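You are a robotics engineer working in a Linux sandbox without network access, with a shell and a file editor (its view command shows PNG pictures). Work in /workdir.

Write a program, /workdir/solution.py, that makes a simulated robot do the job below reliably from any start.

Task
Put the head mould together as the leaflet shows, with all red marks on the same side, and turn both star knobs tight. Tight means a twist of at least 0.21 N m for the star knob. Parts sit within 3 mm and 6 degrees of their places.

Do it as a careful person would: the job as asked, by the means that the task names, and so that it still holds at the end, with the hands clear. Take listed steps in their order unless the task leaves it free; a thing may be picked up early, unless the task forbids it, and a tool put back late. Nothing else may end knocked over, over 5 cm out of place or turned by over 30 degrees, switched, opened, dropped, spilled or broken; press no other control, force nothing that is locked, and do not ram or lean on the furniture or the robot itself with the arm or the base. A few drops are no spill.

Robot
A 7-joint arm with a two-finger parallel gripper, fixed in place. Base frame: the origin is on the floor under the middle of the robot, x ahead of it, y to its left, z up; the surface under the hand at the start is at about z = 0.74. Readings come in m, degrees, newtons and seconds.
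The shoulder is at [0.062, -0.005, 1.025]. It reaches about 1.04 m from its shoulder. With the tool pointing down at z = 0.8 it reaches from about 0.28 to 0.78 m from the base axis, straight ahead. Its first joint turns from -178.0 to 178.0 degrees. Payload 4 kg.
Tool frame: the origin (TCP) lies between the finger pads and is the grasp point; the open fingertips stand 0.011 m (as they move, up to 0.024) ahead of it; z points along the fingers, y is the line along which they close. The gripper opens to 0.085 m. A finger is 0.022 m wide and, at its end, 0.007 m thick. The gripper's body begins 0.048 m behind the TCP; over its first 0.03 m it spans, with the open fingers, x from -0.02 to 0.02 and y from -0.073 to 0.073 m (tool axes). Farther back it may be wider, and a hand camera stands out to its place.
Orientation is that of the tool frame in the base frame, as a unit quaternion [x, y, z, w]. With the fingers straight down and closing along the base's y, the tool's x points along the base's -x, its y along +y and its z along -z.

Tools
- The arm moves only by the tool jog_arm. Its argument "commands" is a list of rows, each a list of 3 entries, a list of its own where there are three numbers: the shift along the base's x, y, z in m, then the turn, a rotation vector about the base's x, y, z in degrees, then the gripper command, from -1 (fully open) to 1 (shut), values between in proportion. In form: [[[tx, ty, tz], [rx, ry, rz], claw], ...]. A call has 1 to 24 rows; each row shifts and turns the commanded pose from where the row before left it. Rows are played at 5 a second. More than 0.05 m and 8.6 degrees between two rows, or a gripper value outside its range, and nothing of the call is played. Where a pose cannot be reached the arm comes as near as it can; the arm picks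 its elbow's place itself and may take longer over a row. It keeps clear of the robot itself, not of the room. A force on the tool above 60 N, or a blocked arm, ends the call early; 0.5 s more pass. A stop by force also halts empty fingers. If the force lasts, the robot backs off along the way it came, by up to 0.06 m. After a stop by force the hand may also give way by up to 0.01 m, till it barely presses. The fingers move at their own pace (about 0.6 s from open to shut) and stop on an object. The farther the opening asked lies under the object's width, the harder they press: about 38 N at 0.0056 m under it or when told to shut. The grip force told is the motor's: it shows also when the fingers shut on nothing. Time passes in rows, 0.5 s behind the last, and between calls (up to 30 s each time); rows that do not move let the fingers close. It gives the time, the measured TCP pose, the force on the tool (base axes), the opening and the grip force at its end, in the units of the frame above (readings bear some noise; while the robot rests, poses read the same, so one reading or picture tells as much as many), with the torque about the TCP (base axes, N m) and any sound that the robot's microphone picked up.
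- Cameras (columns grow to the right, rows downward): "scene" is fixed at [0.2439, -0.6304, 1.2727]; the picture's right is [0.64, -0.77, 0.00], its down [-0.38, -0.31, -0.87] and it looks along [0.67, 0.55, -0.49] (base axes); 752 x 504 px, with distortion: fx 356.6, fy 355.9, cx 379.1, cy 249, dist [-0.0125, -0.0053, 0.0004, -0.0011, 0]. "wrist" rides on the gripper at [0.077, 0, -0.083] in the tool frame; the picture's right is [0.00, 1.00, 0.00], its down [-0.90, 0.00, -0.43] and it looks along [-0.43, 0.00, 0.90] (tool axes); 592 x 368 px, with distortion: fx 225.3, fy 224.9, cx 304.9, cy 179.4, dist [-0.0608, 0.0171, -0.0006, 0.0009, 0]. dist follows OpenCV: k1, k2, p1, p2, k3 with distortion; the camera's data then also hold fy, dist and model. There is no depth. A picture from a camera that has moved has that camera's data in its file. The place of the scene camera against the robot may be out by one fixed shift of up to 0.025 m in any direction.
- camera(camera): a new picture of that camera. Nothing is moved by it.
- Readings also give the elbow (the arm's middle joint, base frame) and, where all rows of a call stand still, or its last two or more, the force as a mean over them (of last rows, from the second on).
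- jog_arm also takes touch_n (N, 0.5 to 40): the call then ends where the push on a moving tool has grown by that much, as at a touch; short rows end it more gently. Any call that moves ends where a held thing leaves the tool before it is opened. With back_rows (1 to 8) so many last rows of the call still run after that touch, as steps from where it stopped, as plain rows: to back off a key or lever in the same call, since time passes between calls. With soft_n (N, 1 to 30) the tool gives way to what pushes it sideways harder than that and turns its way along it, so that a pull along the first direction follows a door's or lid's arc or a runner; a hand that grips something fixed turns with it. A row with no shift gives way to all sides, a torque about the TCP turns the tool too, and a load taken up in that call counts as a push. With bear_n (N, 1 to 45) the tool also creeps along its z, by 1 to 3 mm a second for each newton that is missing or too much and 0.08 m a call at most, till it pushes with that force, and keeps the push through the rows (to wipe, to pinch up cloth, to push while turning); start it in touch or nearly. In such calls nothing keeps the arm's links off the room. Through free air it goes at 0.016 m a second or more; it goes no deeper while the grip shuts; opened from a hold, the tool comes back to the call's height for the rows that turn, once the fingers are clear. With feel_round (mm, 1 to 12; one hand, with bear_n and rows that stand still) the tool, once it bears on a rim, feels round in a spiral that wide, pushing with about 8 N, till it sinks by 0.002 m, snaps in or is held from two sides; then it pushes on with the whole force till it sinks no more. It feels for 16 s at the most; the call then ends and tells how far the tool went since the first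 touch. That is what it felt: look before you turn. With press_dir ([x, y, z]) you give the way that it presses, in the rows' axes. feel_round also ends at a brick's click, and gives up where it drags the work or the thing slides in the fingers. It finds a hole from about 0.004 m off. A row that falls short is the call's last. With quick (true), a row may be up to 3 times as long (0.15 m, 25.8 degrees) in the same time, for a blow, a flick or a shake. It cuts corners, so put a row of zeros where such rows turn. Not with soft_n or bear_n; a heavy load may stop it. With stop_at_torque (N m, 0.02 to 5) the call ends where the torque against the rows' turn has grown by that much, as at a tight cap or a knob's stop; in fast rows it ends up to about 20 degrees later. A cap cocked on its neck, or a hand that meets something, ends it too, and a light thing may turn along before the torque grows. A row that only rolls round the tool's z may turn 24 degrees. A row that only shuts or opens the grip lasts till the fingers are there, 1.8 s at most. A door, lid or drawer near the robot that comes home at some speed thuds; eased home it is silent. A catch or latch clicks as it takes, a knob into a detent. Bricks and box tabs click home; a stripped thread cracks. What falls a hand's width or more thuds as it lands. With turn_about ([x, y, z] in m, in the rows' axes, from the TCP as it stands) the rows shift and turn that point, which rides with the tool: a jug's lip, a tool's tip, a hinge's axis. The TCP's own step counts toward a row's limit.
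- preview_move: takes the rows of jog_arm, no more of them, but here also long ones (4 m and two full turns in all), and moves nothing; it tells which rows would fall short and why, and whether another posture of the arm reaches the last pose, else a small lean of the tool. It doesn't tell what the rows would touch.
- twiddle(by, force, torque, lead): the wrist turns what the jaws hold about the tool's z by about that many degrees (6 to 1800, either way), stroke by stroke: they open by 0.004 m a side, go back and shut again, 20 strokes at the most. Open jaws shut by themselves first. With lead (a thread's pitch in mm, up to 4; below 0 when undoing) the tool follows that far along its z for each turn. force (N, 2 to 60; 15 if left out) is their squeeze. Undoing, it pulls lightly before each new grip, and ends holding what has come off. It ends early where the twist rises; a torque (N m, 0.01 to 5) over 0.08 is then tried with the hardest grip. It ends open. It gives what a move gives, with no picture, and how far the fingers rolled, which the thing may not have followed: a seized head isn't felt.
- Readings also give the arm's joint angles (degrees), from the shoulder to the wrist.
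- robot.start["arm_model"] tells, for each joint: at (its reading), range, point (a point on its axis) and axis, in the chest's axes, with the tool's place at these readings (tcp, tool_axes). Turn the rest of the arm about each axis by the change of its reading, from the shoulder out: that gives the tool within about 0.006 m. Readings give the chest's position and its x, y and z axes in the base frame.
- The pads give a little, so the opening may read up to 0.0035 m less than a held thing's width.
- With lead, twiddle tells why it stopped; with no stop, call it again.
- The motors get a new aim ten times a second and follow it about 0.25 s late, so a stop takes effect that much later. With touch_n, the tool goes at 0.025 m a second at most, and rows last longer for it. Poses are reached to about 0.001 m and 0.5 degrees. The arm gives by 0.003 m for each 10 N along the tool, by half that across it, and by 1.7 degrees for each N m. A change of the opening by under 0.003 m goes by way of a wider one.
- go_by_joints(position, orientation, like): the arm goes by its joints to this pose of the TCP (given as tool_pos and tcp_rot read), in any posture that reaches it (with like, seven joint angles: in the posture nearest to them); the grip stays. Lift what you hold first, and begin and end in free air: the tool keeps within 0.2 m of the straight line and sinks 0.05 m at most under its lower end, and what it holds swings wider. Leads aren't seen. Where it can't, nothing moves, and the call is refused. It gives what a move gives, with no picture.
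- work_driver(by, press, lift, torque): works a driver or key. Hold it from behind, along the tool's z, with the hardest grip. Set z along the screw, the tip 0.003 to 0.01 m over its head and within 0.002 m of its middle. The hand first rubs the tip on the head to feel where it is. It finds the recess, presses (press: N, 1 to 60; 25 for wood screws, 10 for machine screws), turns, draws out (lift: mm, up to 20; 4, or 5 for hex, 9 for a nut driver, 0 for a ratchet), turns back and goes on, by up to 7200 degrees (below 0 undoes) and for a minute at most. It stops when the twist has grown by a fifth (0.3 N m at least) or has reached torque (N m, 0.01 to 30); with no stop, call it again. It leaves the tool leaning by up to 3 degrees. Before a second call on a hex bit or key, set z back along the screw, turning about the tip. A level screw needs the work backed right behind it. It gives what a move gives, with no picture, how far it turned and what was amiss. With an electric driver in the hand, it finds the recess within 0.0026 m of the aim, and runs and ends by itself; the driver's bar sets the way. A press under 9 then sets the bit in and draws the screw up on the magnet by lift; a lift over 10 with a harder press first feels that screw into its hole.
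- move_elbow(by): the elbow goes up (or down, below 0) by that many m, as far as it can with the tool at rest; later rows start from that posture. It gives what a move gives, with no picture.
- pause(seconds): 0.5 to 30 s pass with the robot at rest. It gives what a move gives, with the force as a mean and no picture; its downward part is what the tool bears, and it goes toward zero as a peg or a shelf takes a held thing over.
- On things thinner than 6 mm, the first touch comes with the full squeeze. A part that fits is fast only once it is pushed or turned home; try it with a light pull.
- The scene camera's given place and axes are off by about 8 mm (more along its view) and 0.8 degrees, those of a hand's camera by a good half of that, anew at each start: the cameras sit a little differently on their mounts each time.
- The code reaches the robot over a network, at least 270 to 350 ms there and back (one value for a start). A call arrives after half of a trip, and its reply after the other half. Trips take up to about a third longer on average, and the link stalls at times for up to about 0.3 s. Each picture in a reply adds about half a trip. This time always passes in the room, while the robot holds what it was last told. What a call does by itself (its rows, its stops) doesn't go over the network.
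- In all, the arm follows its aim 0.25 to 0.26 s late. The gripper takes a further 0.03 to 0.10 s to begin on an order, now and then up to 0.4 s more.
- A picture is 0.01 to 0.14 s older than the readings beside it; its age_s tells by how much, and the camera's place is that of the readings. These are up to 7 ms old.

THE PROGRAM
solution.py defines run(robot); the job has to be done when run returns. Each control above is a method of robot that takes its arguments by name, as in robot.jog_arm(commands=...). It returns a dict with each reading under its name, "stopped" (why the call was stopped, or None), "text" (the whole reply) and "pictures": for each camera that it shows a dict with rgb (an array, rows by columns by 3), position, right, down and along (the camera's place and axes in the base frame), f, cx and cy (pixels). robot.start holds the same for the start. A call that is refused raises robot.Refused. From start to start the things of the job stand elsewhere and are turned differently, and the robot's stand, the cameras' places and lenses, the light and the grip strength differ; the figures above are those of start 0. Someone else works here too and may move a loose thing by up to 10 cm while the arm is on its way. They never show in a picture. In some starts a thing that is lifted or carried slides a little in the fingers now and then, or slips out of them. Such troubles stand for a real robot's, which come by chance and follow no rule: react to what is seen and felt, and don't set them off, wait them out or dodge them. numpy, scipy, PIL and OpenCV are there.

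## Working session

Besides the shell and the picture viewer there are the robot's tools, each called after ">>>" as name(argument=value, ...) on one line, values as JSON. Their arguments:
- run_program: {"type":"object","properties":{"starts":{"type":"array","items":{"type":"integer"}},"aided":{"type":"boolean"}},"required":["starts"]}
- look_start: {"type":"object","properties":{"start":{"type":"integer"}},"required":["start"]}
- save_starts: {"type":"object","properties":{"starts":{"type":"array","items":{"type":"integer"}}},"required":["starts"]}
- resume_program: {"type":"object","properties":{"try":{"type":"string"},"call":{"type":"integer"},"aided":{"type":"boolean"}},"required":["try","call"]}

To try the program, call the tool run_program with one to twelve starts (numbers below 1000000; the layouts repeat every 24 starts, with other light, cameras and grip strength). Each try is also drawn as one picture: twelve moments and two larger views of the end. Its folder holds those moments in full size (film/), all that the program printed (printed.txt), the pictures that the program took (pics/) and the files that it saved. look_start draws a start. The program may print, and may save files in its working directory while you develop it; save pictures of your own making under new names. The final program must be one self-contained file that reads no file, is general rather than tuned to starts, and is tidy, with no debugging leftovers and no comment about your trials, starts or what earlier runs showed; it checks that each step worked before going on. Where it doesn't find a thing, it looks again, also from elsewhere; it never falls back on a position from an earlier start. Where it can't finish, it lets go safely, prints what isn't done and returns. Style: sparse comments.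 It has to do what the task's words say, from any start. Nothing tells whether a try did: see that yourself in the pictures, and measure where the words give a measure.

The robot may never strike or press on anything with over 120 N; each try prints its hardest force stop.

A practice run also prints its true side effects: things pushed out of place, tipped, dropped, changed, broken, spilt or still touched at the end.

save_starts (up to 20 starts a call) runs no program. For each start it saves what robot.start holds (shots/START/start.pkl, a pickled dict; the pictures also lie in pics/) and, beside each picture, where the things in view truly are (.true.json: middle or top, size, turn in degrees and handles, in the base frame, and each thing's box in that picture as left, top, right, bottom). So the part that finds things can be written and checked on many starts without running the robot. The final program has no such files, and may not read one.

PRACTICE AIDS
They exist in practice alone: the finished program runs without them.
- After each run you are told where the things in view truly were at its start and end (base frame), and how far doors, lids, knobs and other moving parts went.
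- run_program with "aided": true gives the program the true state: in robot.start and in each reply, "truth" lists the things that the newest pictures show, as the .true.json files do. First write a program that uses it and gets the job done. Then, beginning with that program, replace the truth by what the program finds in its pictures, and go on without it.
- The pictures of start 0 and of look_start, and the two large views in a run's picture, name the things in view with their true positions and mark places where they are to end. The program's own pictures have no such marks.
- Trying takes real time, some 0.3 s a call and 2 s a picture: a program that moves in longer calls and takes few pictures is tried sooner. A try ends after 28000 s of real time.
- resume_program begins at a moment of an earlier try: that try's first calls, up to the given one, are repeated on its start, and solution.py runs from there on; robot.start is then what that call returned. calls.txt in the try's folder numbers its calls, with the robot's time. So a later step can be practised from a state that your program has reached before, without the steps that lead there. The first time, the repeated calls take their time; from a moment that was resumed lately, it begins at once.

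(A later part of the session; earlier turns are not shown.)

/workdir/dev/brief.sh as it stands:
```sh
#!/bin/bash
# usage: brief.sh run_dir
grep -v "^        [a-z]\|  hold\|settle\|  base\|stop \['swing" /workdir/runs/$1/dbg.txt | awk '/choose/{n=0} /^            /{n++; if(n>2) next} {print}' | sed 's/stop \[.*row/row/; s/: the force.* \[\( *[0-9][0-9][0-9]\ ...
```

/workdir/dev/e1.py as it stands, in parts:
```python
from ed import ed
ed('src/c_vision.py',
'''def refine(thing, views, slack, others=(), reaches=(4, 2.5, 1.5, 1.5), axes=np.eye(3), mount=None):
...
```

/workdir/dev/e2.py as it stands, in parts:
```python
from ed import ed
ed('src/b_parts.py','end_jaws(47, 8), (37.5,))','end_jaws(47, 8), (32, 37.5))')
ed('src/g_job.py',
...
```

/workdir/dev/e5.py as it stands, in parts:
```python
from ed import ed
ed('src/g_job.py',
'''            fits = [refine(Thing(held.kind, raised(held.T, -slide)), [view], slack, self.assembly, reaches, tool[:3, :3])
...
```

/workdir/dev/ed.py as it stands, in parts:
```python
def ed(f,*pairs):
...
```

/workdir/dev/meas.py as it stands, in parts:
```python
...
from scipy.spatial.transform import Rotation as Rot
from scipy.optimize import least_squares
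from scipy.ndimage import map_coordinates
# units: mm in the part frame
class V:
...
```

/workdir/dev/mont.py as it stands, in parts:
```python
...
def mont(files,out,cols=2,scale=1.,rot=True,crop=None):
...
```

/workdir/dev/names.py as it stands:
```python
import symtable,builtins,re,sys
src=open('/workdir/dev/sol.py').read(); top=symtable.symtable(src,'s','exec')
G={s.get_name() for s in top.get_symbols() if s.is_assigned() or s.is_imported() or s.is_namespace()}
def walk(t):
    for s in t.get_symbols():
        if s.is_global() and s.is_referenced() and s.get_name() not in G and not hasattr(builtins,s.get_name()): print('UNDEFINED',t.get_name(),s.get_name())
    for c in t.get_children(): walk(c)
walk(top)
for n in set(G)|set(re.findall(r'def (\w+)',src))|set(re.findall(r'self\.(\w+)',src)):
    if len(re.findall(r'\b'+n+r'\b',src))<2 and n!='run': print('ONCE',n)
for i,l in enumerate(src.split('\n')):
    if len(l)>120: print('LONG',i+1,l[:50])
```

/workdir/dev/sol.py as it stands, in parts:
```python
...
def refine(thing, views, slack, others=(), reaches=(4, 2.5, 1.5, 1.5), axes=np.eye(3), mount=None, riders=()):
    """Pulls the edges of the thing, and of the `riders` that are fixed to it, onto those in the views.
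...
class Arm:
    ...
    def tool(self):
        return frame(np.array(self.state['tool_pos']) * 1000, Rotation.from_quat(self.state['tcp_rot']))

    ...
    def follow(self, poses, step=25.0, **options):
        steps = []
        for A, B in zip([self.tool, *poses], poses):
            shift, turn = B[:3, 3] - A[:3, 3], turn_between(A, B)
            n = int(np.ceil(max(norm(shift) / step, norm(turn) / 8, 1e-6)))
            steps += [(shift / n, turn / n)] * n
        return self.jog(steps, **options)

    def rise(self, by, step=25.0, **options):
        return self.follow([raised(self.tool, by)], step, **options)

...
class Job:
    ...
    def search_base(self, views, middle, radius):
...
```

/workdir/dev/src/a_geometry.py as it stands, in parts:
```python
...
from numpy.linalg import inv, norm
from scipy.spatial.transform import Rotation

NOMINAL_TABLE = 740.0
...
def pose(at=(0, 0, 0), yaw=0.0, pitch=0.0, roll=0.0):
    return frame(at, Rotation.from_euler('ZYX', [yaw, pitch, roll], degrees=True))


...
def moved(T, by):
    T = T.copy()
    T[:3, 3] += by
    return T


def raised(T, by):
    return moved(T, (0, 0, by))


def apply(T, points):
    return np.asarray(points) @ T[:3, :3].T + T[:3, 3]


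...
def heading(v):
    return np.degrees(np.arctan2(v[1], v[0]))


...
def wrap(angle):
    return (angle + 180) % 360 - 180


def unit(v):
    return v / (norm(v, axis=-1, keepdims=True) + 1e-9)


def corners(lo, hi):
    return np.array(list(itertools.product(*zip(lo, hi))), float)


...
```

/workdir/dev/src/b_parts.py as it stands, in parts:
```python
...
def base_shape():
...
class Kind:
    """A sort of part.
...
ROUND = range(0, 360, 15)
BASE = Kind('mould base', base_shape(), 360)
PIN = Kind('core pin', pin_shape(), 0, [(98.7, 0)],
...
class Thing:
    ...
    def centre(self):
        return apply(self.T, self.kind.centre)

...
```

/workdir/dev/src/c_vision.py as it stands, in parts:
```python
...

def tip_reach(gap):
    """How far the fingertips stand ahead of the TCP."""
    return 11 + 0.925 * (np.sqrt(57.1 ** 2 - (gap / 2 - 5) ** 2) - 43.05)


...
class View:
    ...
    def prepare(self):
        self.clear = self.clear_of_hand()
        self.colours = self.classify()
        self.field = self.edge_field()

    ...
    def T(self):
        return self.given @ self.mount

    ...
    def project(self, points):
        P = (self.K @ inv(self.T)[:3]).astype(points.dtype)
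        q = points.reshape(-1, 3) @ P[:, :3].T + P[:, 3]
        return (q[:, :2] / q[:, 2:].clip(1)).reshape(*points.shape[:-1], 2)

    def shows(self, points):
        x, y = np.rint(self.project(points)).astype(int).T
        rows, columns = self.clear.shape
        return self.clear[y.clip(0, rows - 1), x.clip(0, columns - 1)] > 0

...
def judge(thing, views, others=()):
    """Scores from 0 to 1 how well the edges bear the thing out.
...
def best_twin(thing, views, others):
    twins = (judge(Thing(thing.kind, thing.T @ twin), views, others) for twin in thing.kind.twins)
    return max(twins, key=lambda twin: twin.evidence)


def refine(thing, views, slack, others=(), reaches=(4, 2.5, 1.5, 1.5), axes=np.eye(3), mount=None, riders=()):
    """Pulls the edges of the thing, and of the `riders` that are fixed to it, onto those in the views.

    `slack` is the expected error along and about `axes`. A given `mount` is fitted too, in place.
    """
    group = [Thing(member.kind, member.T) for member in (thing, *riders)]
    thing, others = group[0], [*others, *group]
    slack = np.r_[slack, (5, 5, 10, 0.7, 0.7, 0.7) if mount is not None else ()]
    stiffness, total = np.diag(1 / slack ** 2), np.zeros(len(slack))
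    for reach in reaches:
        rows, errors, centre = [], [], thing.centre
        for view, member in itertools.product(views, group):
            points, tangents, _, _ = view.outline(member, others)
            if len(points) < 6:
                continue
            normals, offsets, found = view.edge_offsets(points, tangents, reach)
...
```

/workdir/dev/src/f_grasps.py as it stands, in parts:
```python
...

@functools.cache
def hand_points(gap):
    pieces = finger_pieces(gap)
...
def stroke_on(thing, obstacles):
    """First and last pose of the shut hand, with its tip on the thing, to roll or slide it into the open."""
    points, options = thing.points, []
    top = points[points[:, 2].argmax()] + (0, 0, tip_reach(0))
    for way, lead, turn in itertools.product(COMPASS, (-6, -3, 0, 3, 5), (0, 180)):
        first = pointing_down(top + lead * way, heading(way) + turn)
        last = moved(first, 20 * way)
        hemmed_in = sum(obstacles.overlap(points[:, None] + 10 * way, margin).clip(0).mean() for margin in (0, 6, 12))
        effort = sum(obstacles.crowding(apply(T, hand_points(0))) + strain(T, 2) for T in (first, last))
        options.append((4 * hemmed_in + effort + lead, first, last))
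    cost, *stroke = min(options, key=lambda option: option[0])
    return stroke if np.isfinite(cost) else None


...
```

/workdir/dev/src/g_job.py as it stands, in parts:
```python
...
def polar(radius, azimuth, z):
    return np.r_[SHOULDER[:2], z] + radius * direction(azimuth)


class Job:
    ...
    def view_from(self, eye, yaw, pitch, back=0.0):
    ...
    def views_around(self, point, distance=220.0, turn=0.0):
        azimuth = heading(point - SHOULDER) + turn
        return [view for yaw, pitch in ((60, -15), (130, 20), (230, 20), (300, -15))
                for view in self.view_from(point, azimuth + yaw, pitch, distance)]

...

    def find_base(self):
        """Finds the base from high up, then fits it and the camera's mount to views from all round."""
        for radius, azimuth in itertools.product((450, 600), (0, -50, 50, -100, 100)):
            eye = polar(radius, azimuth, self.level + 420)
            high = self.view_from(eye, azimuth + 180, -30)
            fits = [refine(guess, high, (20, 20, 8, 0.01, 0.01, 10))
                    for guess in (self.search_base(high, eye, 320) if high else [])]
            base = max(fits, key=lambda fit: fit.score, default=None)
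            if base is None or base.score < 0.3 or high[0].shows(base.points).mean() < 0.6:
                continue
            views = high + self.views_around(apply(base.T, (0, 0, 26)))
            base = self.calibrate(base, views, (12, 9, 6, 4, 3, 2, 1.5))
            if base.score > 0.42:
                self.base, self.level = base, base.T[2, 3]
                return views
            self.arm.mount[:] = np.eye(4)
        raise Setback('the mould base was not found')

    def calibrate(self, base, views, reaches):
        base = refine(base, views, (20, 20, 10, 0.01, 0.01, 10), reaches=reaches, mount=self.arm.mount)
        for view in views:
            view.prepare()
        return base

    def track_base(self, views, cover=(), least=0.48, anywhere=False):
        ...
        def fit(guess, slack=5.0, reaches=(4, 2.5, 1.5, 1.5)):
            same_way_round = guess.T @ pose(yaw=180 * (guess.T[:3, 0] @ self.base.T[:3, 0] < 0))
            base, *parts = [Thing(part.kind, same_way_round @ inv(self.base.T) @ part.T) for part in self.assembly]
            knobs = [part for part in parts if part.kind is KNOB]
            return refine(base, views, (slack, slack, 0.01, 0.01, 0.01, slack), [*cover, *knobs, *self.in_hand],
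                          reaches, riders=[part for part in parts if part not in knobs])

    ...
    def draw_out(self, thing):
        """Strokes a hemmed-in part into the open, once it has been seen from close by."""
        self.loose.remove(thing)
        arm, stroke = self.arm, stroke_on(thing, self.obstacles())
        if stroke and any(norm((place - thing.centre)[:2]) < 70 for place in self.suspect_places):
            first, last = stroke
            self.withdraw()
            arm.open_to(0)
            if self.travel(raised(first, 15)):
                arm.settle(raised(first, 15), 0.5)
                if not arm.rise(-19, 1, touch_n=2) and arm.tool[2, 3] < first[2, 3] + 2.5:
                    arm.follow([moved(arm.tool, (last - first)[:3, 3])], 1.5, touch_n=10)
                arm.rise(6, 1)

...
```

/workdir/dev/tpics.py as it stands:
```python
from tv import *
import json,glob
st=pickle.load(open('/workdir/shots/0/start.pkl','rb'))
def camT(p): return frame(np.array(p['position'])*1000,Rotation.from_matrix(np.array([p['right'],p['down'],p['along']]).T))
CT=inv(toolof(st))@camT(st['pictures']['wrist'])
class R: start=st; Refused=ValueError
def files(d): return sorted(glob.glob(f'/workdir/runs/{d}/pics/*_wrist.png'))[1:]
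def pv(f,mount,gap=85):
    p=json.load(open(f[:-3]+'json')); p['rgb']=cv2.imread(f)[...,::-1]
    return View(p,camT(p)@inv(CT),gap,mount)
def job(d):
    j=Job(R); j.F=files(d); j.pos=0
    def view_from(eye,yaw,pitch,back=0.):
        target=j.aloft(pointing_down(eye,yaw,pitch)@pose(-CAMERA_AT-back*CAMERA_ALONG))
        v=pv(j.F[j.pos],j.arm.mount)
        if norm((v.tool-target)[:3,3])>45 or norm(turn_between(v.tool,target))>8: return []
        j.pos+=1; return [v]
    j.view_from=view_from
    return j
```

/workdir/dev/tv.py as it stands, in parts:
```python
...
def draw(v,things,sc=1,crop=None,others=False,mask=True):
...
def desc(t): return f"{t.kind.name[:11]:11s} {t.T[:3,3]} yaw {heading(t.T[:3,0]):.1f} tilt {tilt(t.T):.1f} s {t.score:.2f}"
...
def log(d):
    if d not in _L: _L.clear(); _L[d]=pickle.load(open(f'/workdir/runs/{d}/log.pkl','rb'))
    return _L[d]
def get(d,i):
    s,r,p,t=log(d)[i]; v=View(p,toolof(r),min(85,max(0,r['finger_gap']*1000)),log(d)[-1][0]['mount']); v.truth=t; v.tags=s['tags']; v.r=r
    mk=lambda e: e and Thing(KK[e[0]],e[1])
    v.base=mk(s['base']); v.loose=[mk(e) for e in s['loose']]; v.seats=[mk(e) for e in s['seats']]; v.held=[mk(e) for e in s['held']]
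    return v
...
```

>>> run_program(starts=[308,309,310,311], aided=true)

```text
start 308: the program ran to its end; ended at 1316 s after 644 calls; force stops 0; side effects: none; picture: runs/034_start308/film.png
truly, at the start (base frame, m): mould base middle [0.587, -0.034, 0.785], turned -5.0 degrees; core pin middle [0.611, -0.284, 0.76], turned 141.0 degrees; lower mould block middle [0.671, 0.297, 0.76], turned -90.0 degrees; upper mould block middle [0.453, 0.081, 0.752], turned 119.0 degrees; core pin middle [0.48, -0.22, 0.756], turned -56.0 degrees; lower mould block middle [0.682, 0.214, 0.76], turned -74.0 degrees; upper mould block middle [0.807, 0.023, 0.752], turned 176.0 degrees; clamp plate middle [0.735, 0.0, 0.745], turned -93.0 degrees; sprue bush middle [0.651, -0.122, 0.763], turned -162.0 degrees; star knob middle [0.423, -0.255, 0.75], turned 141.0 degrees; star knob middle [0.596, -0.434, 0.75], turned 70.0 degrees; pin tray middle [0.66, -0.25, 0.748], turned -90.0 degrees; drilled block middle [0.8, -0.16, 0.75], turned -90.0 degrees
truly, at the end (base frame, m): mould base middle [0.587, -0.034, 0.785], turned -5.0 degrees; lower mould block middle [0.62, -0.037, 0.774], turned -5.0 degrees; upper mould block middle [0.555, -0.031, 0.796], turned -5.0 degrees; lower mould block middle [0.555, -0.031, 0.774], turned -5.0 degrees; upper mould block middle [0.62, -0.038, 0.796], turned -5.0 degrees; clamp plate middle [0.587, -0.034, 0.813], turned -5.0 degrees; sprue bush middle [0.587, -0.034, 0.805], turned 165.0 degrees; star knob middle [0.515, -0.027, 0.835], turned 39.0 degrees; star knob middle [0.66, -0.041, 0.835], turned -140.0 degrees; drilled block middle [0.8, -0.16, 0.75], turned -90.0 degrees; pin tray middle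 [0.66, -0.25, 0.748], turned -90.0 degrees; leaflet middle [0.959, 0.044, 0.873], turned -88.0 degrees; block tray middle [0.716, 0.261, 0.748], turned -82.0 degrees
Setback: the upper block slipped out of the fingers.
Setback: the clamp plate slipped out of the fingers.
Setback: the sprue bush slipped out of the fingers.
Setback: the star knob slipped out of the fingers.
Setback: the star knob slipped out of the fingers.
The mould is together and tight.

start 309: the program ran to its end; ended at 1068 s after 312 calls; force stops 0; side effects: none; picture: runs/034_start309/film.png
truly, at the start (base frame, m): mould base middle [0.453, 0.079, 0.785], turned -168.0 degrees; core pin middle [0.721, -0.011, 0.756], turned -104.0 degrees; lower mould block middle [0.477, 0.364, 0.76], turned -87.0 degrees; upper mould block middle [0.572, 0.364, 0.756], turned 171.0 degrees; core pin middle [0.527, -0.03, 0.756], turned 110.0 degrees; lower mould block middle [0.493, 0.282, 0.76], turned -71.0 degrees; upper mould block middle [0.666, 0.317, 0.752], turned 64.0 degrees; clamp plate middle [0.701, 0.11, 0.745], turned -86.0 degrees; sprue bush middle [0.641, 0.078, 0.763], turned -33.0 degrees; star knob middle [0.509, -0.247, 0.754], turned -161.0 degrees; star knob middle [0.728, -0.208, 0.75], turned 24.0 degrees; block tray middle [0.524, 0.331, 0.748], turned -79.0 degrees
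truly, at the end (base frame, m): mould base middle [0.453, 0.079, 0.785], turned -168.0 degrees; core pin middle [0.721, -0.011, 0.756], turned -104.0 degrees; lower mould block middle [0.477, 0.364, 0.76], turned -87.0 degrees; upper mould block middle [0.572, 0.364, 0.756], turned 171.0 degrees; core pin middle [0.527, -0.03, 0.756], turned 110.0 degrees; lower mould block middle [0.493, 0.282, 0.76], turned -71.0 degrees; upper mould block middle [0.666, 0.317, 0.752], turned 64.0 degrees; clamp plate middle [0.701, 0.11, 0.745], turned -86.0 degrees; sprue bush middle [0.641, 0.078, 0.763], turned -33.0 degrees; star knob middle [0.509, -0.247, 0.754], turned -161.0 degrees; star knob middle [0.728, -0.208, 0.75], turned 24.0 degrees
Setback: the mould base was not found.
Setback: the mould base was not found.
Setback: the mould base was not found.
Setback: the mould base was not found.
Setback: the mould base was not found.
Setback: the mould base was not found.
Not done: 2 x core pin not fitted, 2 x lower block not fitted, 2 x upper block not fitted, 1 x clamp plate not fitted, 1 x sprue bush not fitted, 2 x star knob not fitted, star knobs not tight.

start 310: the program ran to its end; ended at 1075 s after 505 calls; force stops 0; side effects: none; picture: runs/034_start310/film.png
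truly, at the start (base frame, m): mould base middle [0.53, 0.107, 0.785], turned -164.0 degrees; core pin middle [0.573, -0.203, 0.76], turned 3.0 degrees; lower mould block middle [0.578, 0.4, 0.76], turned -100.0 degrees; upper mould block middle [0.746, 0.328, 0.752], turned 104.0 degrees; core pin middle [0.678, -0.168, 0.76], turned 6.0 degrees; lower mould block middle [0.574, 0.316, 0.76], turned -84.0 degrees; upper mould block middle [0.654, 0.313, 0.756], turned -98.0 degrees; clamp plate middle [0.716, 0.05, 0.745], turned -66.0 degrees; sprue bush middle [0.496, -0.03, 0.763], turned 42.0 degrees; star knob middle [0.803, -0.185, 0.75], turned 86.0 degrees; star knob middle [0.461, -0.213, 0.75], turned -152.0 degrees; block tray middle [0.616, 0.357, 0.748], turned -92.0 degrees
truly, at the end (base frame, m): mould base middle [0.53, 0.107, 0.785], turned -164.0 degrees; lower mould block middle [0.562, 0.116, 0.774], turned -164.0 degrees; upper mould block middle [0.498, 0.098, 0.796], turned -165.0 degrees; lower mould block middle [0.498, 0.098, 0.774], turned -165.0 degrees; upper mould block middle [0.562, 0.117, 0.796], turned -164.0 degrees; clamp plate middle [0.573, 0.047, 0.745], turned 19.0 degrees; sprue bush middle [0.496, -0.03, 0.763], turned 42.0 degrees; star knob middle [0.803, -0.185, 0.75], turned 86.0 degrees; star knob middle [0.461, -0.213, 0.75], turned -152.0 degrees; pin tray middle [0.61, -0.2, 0.748], turned -90.0 degrees; drilled block middle [0.75, -0.11, 0.75], turned -90.0 degrees; leaflet middle [0.9, 0.064, 0.873], turned -90.0 degrees; block tray middle [0.615, 0.357, 0.748], turned -92.0 degrees
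Setback: the clamp plate slipped out of the fingers.
Setback: the fingers had no room round the clamp plate.
Setback: the fingers had no room round the clamp plate.
Setback: the fingers had no room round the clamp plate.
Setback: the fingers had no room round the clamp plate.
Setback: the fingers had no room round the clamp plate.
Not done: 1 x clamp plate not fitted, 1 x sprue bush not fitted, 2 x star knob not fitted, star knobs not tight.

start 311: the program ran to its end; ended at 1556 s after 802 calls; force stops 0; side effects: none; picture: runs/034_start311/film.png
truly, at the start (base frame, m): mould base middle [0.538, 0.046, 0.785], turned -63.0 degrees; core pin middle [0.73, -0.238, 0.756], turned 91.0 degrees; lower mould block middle [0.34, 0.228, 0.756], turned 84.0 degrees; upper mould block middle [0.77, 0.053, 0.752], turned -53.0 degrees; core pin middle [0.76, -0.158, 0.756], turned 27.0 degrees; lower mould block middle [0.597, 0.292, 0.76], turned -91.0 degrees; upper mould block middle [0.699, 0.3, 0.756], turned -13.0 degrees; clamp plate middle [0.677, 0.058, 0.745], turned -103.0 degrees; sprue bush middle [0.696, -0.069, 0.763], turned -45.0 degrees; star knob middle [0.489, -0.116, 0.75], turned -27.0 degrees; star knob middle [0.551, -0.153, 0.754], turned 77.0 degrees; block tray middle [0.643, 0.327, 0.748], turned -99.0 degrees
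truly, at the end (base frame, m): mould base middle [0.537, 0.046, 0.785], turned -63.0 degrees; lower mould block middle [0.522, 0.075, 0.774], turned -63.0 degrees; upper mould block middle [0.552, 0.017, 0.796], turned -62.0 degrees; lower mould block middle [0.552, 0.016, 0.774], turned -62.0 degrees; upper mould block middle [0.522, 0.075, 0.796], turned -62.0 degrees; clamp plate middle [0.538, 0.045, 0.813], turned -62.0 degrees; sprue bush middle [0.537, 0.045, 0.805], turned 158.0 degrees; star knob middle [0.504, 0.11, 0.835], turned 87.0 degrees; star knob middle [0.571, -0.019, 0.835], turned 57.0 degrees; pin tray middle [0.61, -0.2, 0.748], turned -90.0 degrees; drilled block middle [0.75, -0.11, 0.75], turned -90.0 degrees; leaflet middle [0.919, 0.05, 0.873], turned -90.0 degrees; block tray middle [0.643, 0.327, 0.748], turned -99.0 degrees
Setback: the clamp plate slipped out of the fingers.
Setback: the sprue bush slipped out of the fingers.
Setback: the sprue bush is not where it was.
Setback: the star knob slipped out of the fingers.
Setback: the star knob slipped out of the fingers.
The mould is together and tight.
```

```bash
cd /workdir/dev; ./brief.sh 034_start310 | grep -A22 "DROP.*clamp"; cat > /tmp/a.py <<'E'
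from tpics import *
d='034_start309'
j=Job(R); V=[get(d,i) for i in range(6)]
for v in V: v.mount=j.arm.mount
for v in V[:6]:
    g=j.search_base([v],v.eye,320); f=[refine(x,[v],(20,20,8,.01,.01,10)) for x in g]
    print(v.tool[:3,3],[(desc(x),round(x.edges,2)) for x in sorted(f,key=lambda x:-x.score)[:2]])
cols=np.array([(255,255,255),(128,128,128),(0,0,0),(0,0,255),(0,200,255),(0,160,0),(255,0,0)],np.uint8)
v=V[0]; c=np.float32(v.colours); c[...,0]*=0; c[...,2]*=0
mont([draw(v,[]),np.uint8(cols[c.argmax(2)]*c.max(2)[...,None])],'/tmp/a.png',2)
E
./py /tmp/a.py
```

```text
#45 DROP 11 13 clamp [560.7 97.3 849.3] y-177.8 t0.3 in base [-27.2 18.2 109.4]
#45 SETBACK the clamp plate slipped out of the fingers
 clamp [566.7 47.2 739.9] y16.2 t0.0 s0.84 e0.89 ev330 
 clamp [566.6 47.2 739.9] y16.2 t0.1 s0.84 e0.89 ev264 
#57 DRAW clamp [566.7 47.2 739.9] y16.2 t0.0 s0.84 e0.89
#57 SETBACK the fingers had no room round the clamp plate
 clamp [566.6 47.2 739.8] y16.2 t0.0 s0.81 e0.88 ev324 
 clamp [566.5 47.2 739.7] y16.1 t0.3 s0.81 e0.88 ev258 
#70 DRAW clamp [566.6 47.2 739.8] y16.2 t0.0 s0.81 e0.88
#70 row 17 touch [486.6 0.9 773.9] [-0.2, 0.3, 0.6] gap 0.0 
#70 SETBACK the fingers had no room round the clamp plate
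 clamp [568.4 47.7 739.8] y17.0 t0.0 s0.85 e0.90 ev369 
 clamp [568.3 47.8 739.8] y17.0 t0.1 s0.85 e0.90 ev295 
#83 DRAW clamp [568.4 47.7 739.8] y17.0 t0.0 s0.85 e0.90
#83 row 17 touch [484.8 1.8 773.8] [0.1, 0.6, 0.3] gap 0.2 
#83 SETBACK the fingers had no room round the clamp plate
 clamp [569.2 47.7 739.9] y17.6 t0.0 s0.83 e0.89 ev354 
 clamp [569.1 47.7 739.9] y-162.4 t0.2 s0.83 e0.89 ev285 
#95 DRAW clamp [569.2 47.7 739.9] y17.6 t0.0 s0.83 e0.89
#95 row 18 touch [489.1 -1.1 773.8] [-0.8, -0.1, 0.5] gap 0.0 
#95 SETBACK the fingers had no room round the clamp plate
 clamp [571.8 47.7 739.9] y18.6 t0.0 s0.82 e0.88 ev339 
 clamp [571.7 47.7 739.8] y18.6 t0.2 s0.81 e0.87 ev271 
[ 484.3   -0.  1049.4] [('mould base  [459.47  75.22 749.99] yaw -168.2 tilt 0.0 s 0.63', np.float64(0.66)), ('mould base  [468.32  80.44 739.77] yaw -168.2 tilt 0.0 s 0.23', np.float64(0.35))]
[463.7  87.2 915.3] [('mould base  [444.08  75.3  749.18] yaw -168.2 tilt 0.0 s 0.80', np.float64(0.81)), ('mould base  [433.53  73.11 749.2 ] yaw -168.2 tilt 0.0 s 0.16', np.float64(0.32))]
[503.3  39.7 914.7] [('mould base  [457.54  67.92 742.29] yaw -168.0 tilt 0.0 s 0.65', np.float64(0.68)), ('mould base  [453.79  77.87 740.3 ] yaw -168.1 tilt 0.0 s 0.18', np.float64(0.29))]
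[486.9 123.9 915. ] [('mould base  [464.45  86.67 741.83] yaw -168.3 tilt 0.0 s 0.66', np.float64(0.71)), ('mould base  [452.7   83.33 740.02] yaw -168.1 tilt 0.0 s 0.13', np.float64(0.3))]
[467.9  65.4 914.6] [('mould base  [452.71  90.62 748.62] yaw -168.2 tilt 0.0 s 0.79', np.float64(0.81)), ('mould base  [442.5   88.5  748.44] yaw -168.1 tilt 0.0 s 0.20', np.float64(0.33))]
[ 333.3 -325.4 1049.9] []
```

View /tmp/a.png

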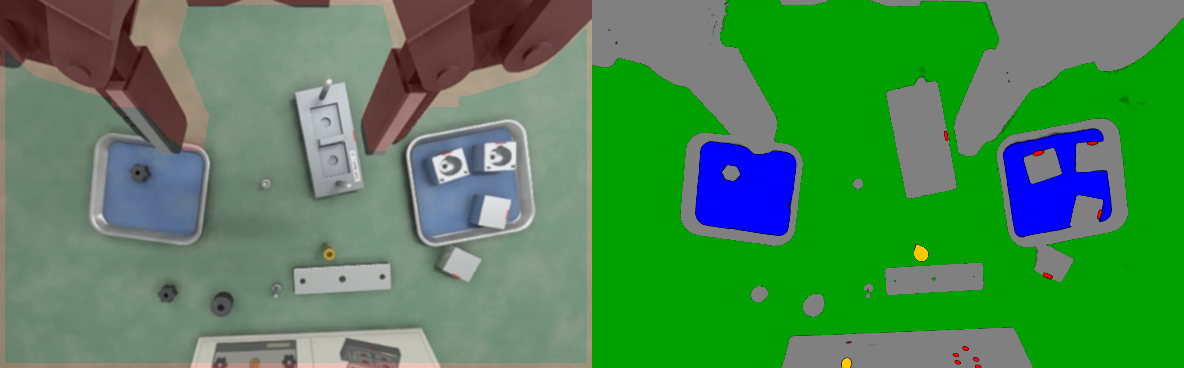

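```bash
cd /workdir/dev; cat > /tmp/e.py <<'E'
from ed import ed
ed('src/a_geometry.py',"from scipy.spatial.transform import Rotation\n","from scipy.optimize import least_squares\nfrom scipy.spatial.transform import Rotation\n",
"def corners(",'''def same_way_round(T, other):
    return T @ pose(yaw=180 * (T[:3, 0] @ other[:3, 0] < 0))


def corners(''')
ed('src/c_vision.py',"def tip_reach(gap):","MOUNT_SLACK = (5, 5, 10, 0.7, 0.7, 0.7)\n\n\ndef tip_reach(gap):",
"np.r_[slack, (5, 5, 10, 0.7, 0.7, 0.7) if","np.r_[slack, MOUNT_SLACK if",
"@functools.cache\ndef outlines(",'''def reconcile(thing, sightings, mount):
    """Fits the thing and the `mount`, in place, to where each view by itself shows the thing."""
    points, start = thing.kind.points[::20], thing.T
    seen = np.ravel([view.project(apply(same_way_round(fit.T, start), points)) for view, fit in sightings])

    def errors(x):
        mount[:], thing.T = pose(x[:3], *x[3:6]), start @ pose(x[6:9], x[9])
        pixels = np.ravel([view.project(apply(thing.T, points)) for view, _ in sightings])
        return np.r_[x[:6] / MOUNT_SLACK, pixels - seen]

    errors(least_squares(errors, np.zeros(10), loss='soft_l1').x)


@functools.cache
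def outlines(''')
ed('src/b_parts.py',"BASE = Kind('mould base', base_shape(), 360)","BASE = Kind('mould base', base_shape(), 360, twins=(np.eye(4), pose(yaw=180)))")
ed('src/g_job.py',("    def find_base(self):","            if base.score > 0.42:"),
'''    def spot_base(self, view, middle, radius):
        fits = [refine(guess, [view], (20, 20, 8, 0.01, 0.01, 10), reaches=(6, 4, 2.5, 1.5, 1.5))
                for guess in self.search_base([view], middle, radius)]
        base = max(fits, key=lambda fit: fit.score, default=None)
        return base if base and base.score > 0.3 and view.shows(base.points).mean() > 0.6 else None

    def find_base(self):
        """Finds the base from high up, then fits it and the camera's mount to views from all round."""
        for radius, azimuth in itertools.product((450, 600), (0, -50, 50, -100, 100)):
            eye = polar(radius, azimuth, self.level + 420)
            high = self.view_from(eye, azimuth + 180, -30)
            base = high and self.spot_base(high[0], eye, 320)
            if not base:
                continue
            around = self.views_around(apply(base.T, (0, 0, 26)))
            views, fits = high + around, [base] + [self.spot_base(view, base.centre, 50) for view in around]
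            reconcile(base, [(view, fit) for view, fit in zip(views, fits) if fit], self.arm.mount)
            base = best_twin(self.calibrate(base, views, (6, 4, 3, 2, 1.5)), views, ())
''',
"""            same_way_round = guess.T @ pose(yaw=180 * (guess.T[:3, 0] @ self.base.T[:3, 0] < 0))
            base, *parts = [Thing(part.kind, same_way_round @ inv(self.base.T) @ part.T) for part in self.assembly]
""","""            move = same_way_round(guess.T, self.base.T) @ inv(self.base.T)
            base, *parts = [Thing(part.kind, move @ part.T) for part in self.assembly]
""",
"""                    arm.follow([moved(arm.tool, (last - first)[:3, 3])], 1.5, touch_n=10)
                arm.rise(6, 1)""","""                    pressing = raised(arm.tool, -5 if thing.kind.size[0] > 40 else -0.7)
                    arm.follow([pressing, moved(pressing, (last - first)[:3, 3])], 1.5, touch_n=35)
                arm.rise(8, 1)""")
ed('src/f_grasps.py',"    top = points[points[:, 2].argmax()] + (0, 0, tip_reach(0))","    top = points[points[:, 2] > points[:, 2].max() - 1.5].mean(0) + (0, 0, tip_reach(0))")
E
./py /tmp/e.py; python3 build.py; cat > tcal.py <<'E'
from tpics import *
rng=np.random.default_rng(int(sys.argv[1]))
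for d in sys.argv[2:]:
  L=log(d); old=L[-1][0]['mount']
  tb=[x for e in L[:5] for x in e[3] or [] if x['name']=='mould base']
  if not tb: continue
  out=[]
  for k in range(2):
    j=Job(R); V=[get(d,i) for i in range(5)]
    E=np.eye(4) if k==0 else old@inv(pose(unit(rng.normal(0,1,3))*(17,17,26),*rng.normal(0,0.8,3)))
    for v in V: v.mount=j.arm.mount; v.given=v.given@E; v.prepare()
    it=iter(V); j.view_from=lambda *a: [x for x in [next(it,None)] if x]
    try: j.find_base()
    except Setback: out.append('FAIL'); continue
    fl=judge(Thing(BASE,j.base.T@pose(yaw=180)),V)
    out.append(f"m{j.arm.mount[:3,3].round()} d{norm((E@j.arm.mount-old)[:3,3]):.1f} e{norm(j.base.centre[:2]-np.array(tb[0]['centre'][:2])*1000):.1f} y{wrap(heading(j.base.T[:3,0])-tb[0]['yaw']):.0f} s{j.base.score:.2f}/{fl.score:.2f}")
  print(d[9:],' | '.join(out),flush=True)
E
export OMP_NUM_THREADS=1; (./py tcal.py 1 $(cd ../runs; ls -d 025* 026*) > /tmp/o1 2>&1 &); ./py tcal.py 2 $(cd ../runs; ls -d 029* 033* 034*); sleep 15; cat /tmp/o1
```

```text
300 m[ 0. -5. -7.] d0.8 e0.7 y0 s0.76/0.47 | m[  4. -13. -16.] d0.8 e0.7 y-0 s0.76/0.47
301 m[ 1.  0. -5.] d0.8 e0.3 y0 s0.72/0.45 | m[-7. 15.  8.] d0.8 e0.3 y0 s0.72/0.45
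302 m[1. 0. 2.] d0.7 e0.4 y0 s0.73/0.46 | m[ -6. -14.  12.] d0.7 e0.4 y0 s0.73/0.46
303 m[ 2. -4. -5.] d1.0 e0.5 y-0 s0.76/0.47 | m[  1. -13.  18.] d1.1 e0.5 y-0 s0.76/0.47
304 m[ 4. -2.  2.] d0.7 e0.5 y1 s0.74/0.46 | m[-8.  5. 22.] d0.7 e0.5 y1 s0.74/0.46
305 m[ 0.  0. -2.] d0.3 e0.7 y0 s0.72/0.45 | m[10.  2. 20.] d0.3 e0.7 y0 s0.72/0.45
306 m[ 1. -3.  9.] d0.6 e0.4 y0 s0.72/0.46 | m[ -2.  10. -21.] d0.7 e0.4 y0 s0.72/0.46
307 m[ 1.  1. -2.] d0.8 e1.0 y-0 s0.75/0.47 | m[ -9. -12. -11.] d0.8 e1.0 y-0 s0.76/0.47
308 m[3. 1. 5.] d0.9 e0.6 y-0 s0.77/0.49 | m[-13.   8.  10.] d0.9 e0.6 y-0 s0.77/0.49
309 m[-7.  5. 10.] d13.4 e1.4 y1 s0.73/0.46 | m[-6. 12. 34.] d13.4 e1.4 y1 s0.73/0.46
310 m[-2.  4.  1.] d0.8 e0.5 y0 s0.73/0.46 | m[15. -4. -7.] d0.8 e0.5 y0 s0.73/0.46
311 m[3. 4. 1.] d0.4 e1.0 y0 s0.75/0.47 | m[ -8. -13.  10.] d0.3 e1.0 y0 s0.75/0.47
240 m[-3. -1.  4.] d0.5 e0.2 y0 s0.71/0.45 | m[ 6. 14.  9.] d0.5 e0.2 y0 s0.71/0.45
241 m[-2.  3. -1.] d0.6 e0.5 y-0 s0.72/0.45 | m[-11.  12.  11.] d0.6 e0.5 y-0 s0.72/0.45
243 m[-3.  1.  8.] d0.7 e0.4 y-0 s0.76/0.47 | m[-14.  -4. -14.] d0.7 e0.4 y-0 s0.76/0.47
245 m[ -2.   1. -10.] d0.7 e0.9 y0 s0.73/0.45 | m[-17.  -6.  -0.] d0.7 e0.9 y0 s0.73/0.45
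248 m[-2. -0.  5.] d0.4 e0.6 y-0 s0.70/0.44 | m[-14. -10.  -2.] d0.5 e0.6 y-0 s0.70/0.44
260 m[ 1. -6.  2.] d1.5 e0.3 y0 s0.72/0.45 | m[14. -9. -4.] d1.6 e0.3 y0 s0.72/0.45
244 m[-3. -1. -1.] d0.3 e0.4 y-0 s0.73/0.45 | m[ -5. -17.   2.] d0.5 e0.5 y-0 s0.73/0.45
246 m[-2. -3. -0.] d0.7 e0.8 y0 s0.74/0.46 | m[ -2. -17.  -3.] d0.7 e0.7 y0 s0.74/0.46
249 m[-2.  4.  5.] d0.8 e0.6 y0 s0.72/0.44 | m[ 8. 13.  7.] d0.8 e0.6 y0 s0.72/0.44
250 m[-2. -2.  3.] d0.7 e0.2 y1 s0.74/0.47 | m[  8. -11.  14.] d0.9 e0.2 y1 s0.74/0.47
252 m[-3.  2. -1.] d0.4 e0.6 y0 s0.71/0.44 | m[  1.   5. -25.] d0.4 e0.6 y0 s0.71/0.44
253 m[ 5. -3. -6.] d0.5 e0.3 y0 s0.71/0.44 | m[  2.   7. -24.] d0.3 e0.3 y-0 s0.71/0.44
```

```bash
cd /workdir/dev; ls; wc -l src/*.py; ./py names.py; cat build.py; cat res.py
```

```text
P8.pkl
P8b.pkl
brief.sh
build.py
catches.sh
cfg.py
col.py
dbg.py
drops.py
drops2.py
e1.py
e2.py
e3.py
e4.py
e5.py
ed.py
final_v1.py
final_v2.py
hand.py
m1.py
m2.py
m3.py
m8.pkl
meas.py
mont.py
mot0.py
names.py
noknob.py
phys.py
phys0.py
plain.sh
plainlist.py
py
res.py
show.sh
sol.py
sol_v1.py
src
survey_old.py
t1.py
tbias.py
tcal.py
tdet.py
tfull.py
thold.py
tpics.py
tplan.py
trefit.py
treplay.py
tsurv.py
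ttilt.py
tv.py
  163 src/a_geometry.py
  199 src/b_parts.py
  306 src/c_vision.py
  158 src/d_bench.py
  157 src/e_arm.py
  164 src/f_grasps.py
  629 src/g_job.py
 1776 total
import glob,sys
src='\n\n'.join(open(f).read() for f in sorted(glob.glob('/workdir/dev/src/*.py')))
open('/workdir/dev/sol.py','w').write(src)
if len(sys.argv)>1:
    extra=''.join('\n\n'+open(f'/workdir/dev/{f}').read() for f in sys.argv[1:] if f!='final')
    open('/workdir/solution.py','w').write(src+extra)
_survey = Job.survey
def _survey2(s):
    first = s.bench is None
    _survey(s)
    if first:
        s.seats[0].fill(Thing(PIN, s.place_of(s.seats[0]))); s.loose = [t for t in s.loose if t.kind is not PIN]
        s.suspect(s.place_of(s.seats[1])[:3, 3]); s.first_views = []; s.look_wider = False; _survey(s)
Job.survey = _survey2
Job.finished = property(lambda s: all(x.done for x in s.seats[:2]))
```

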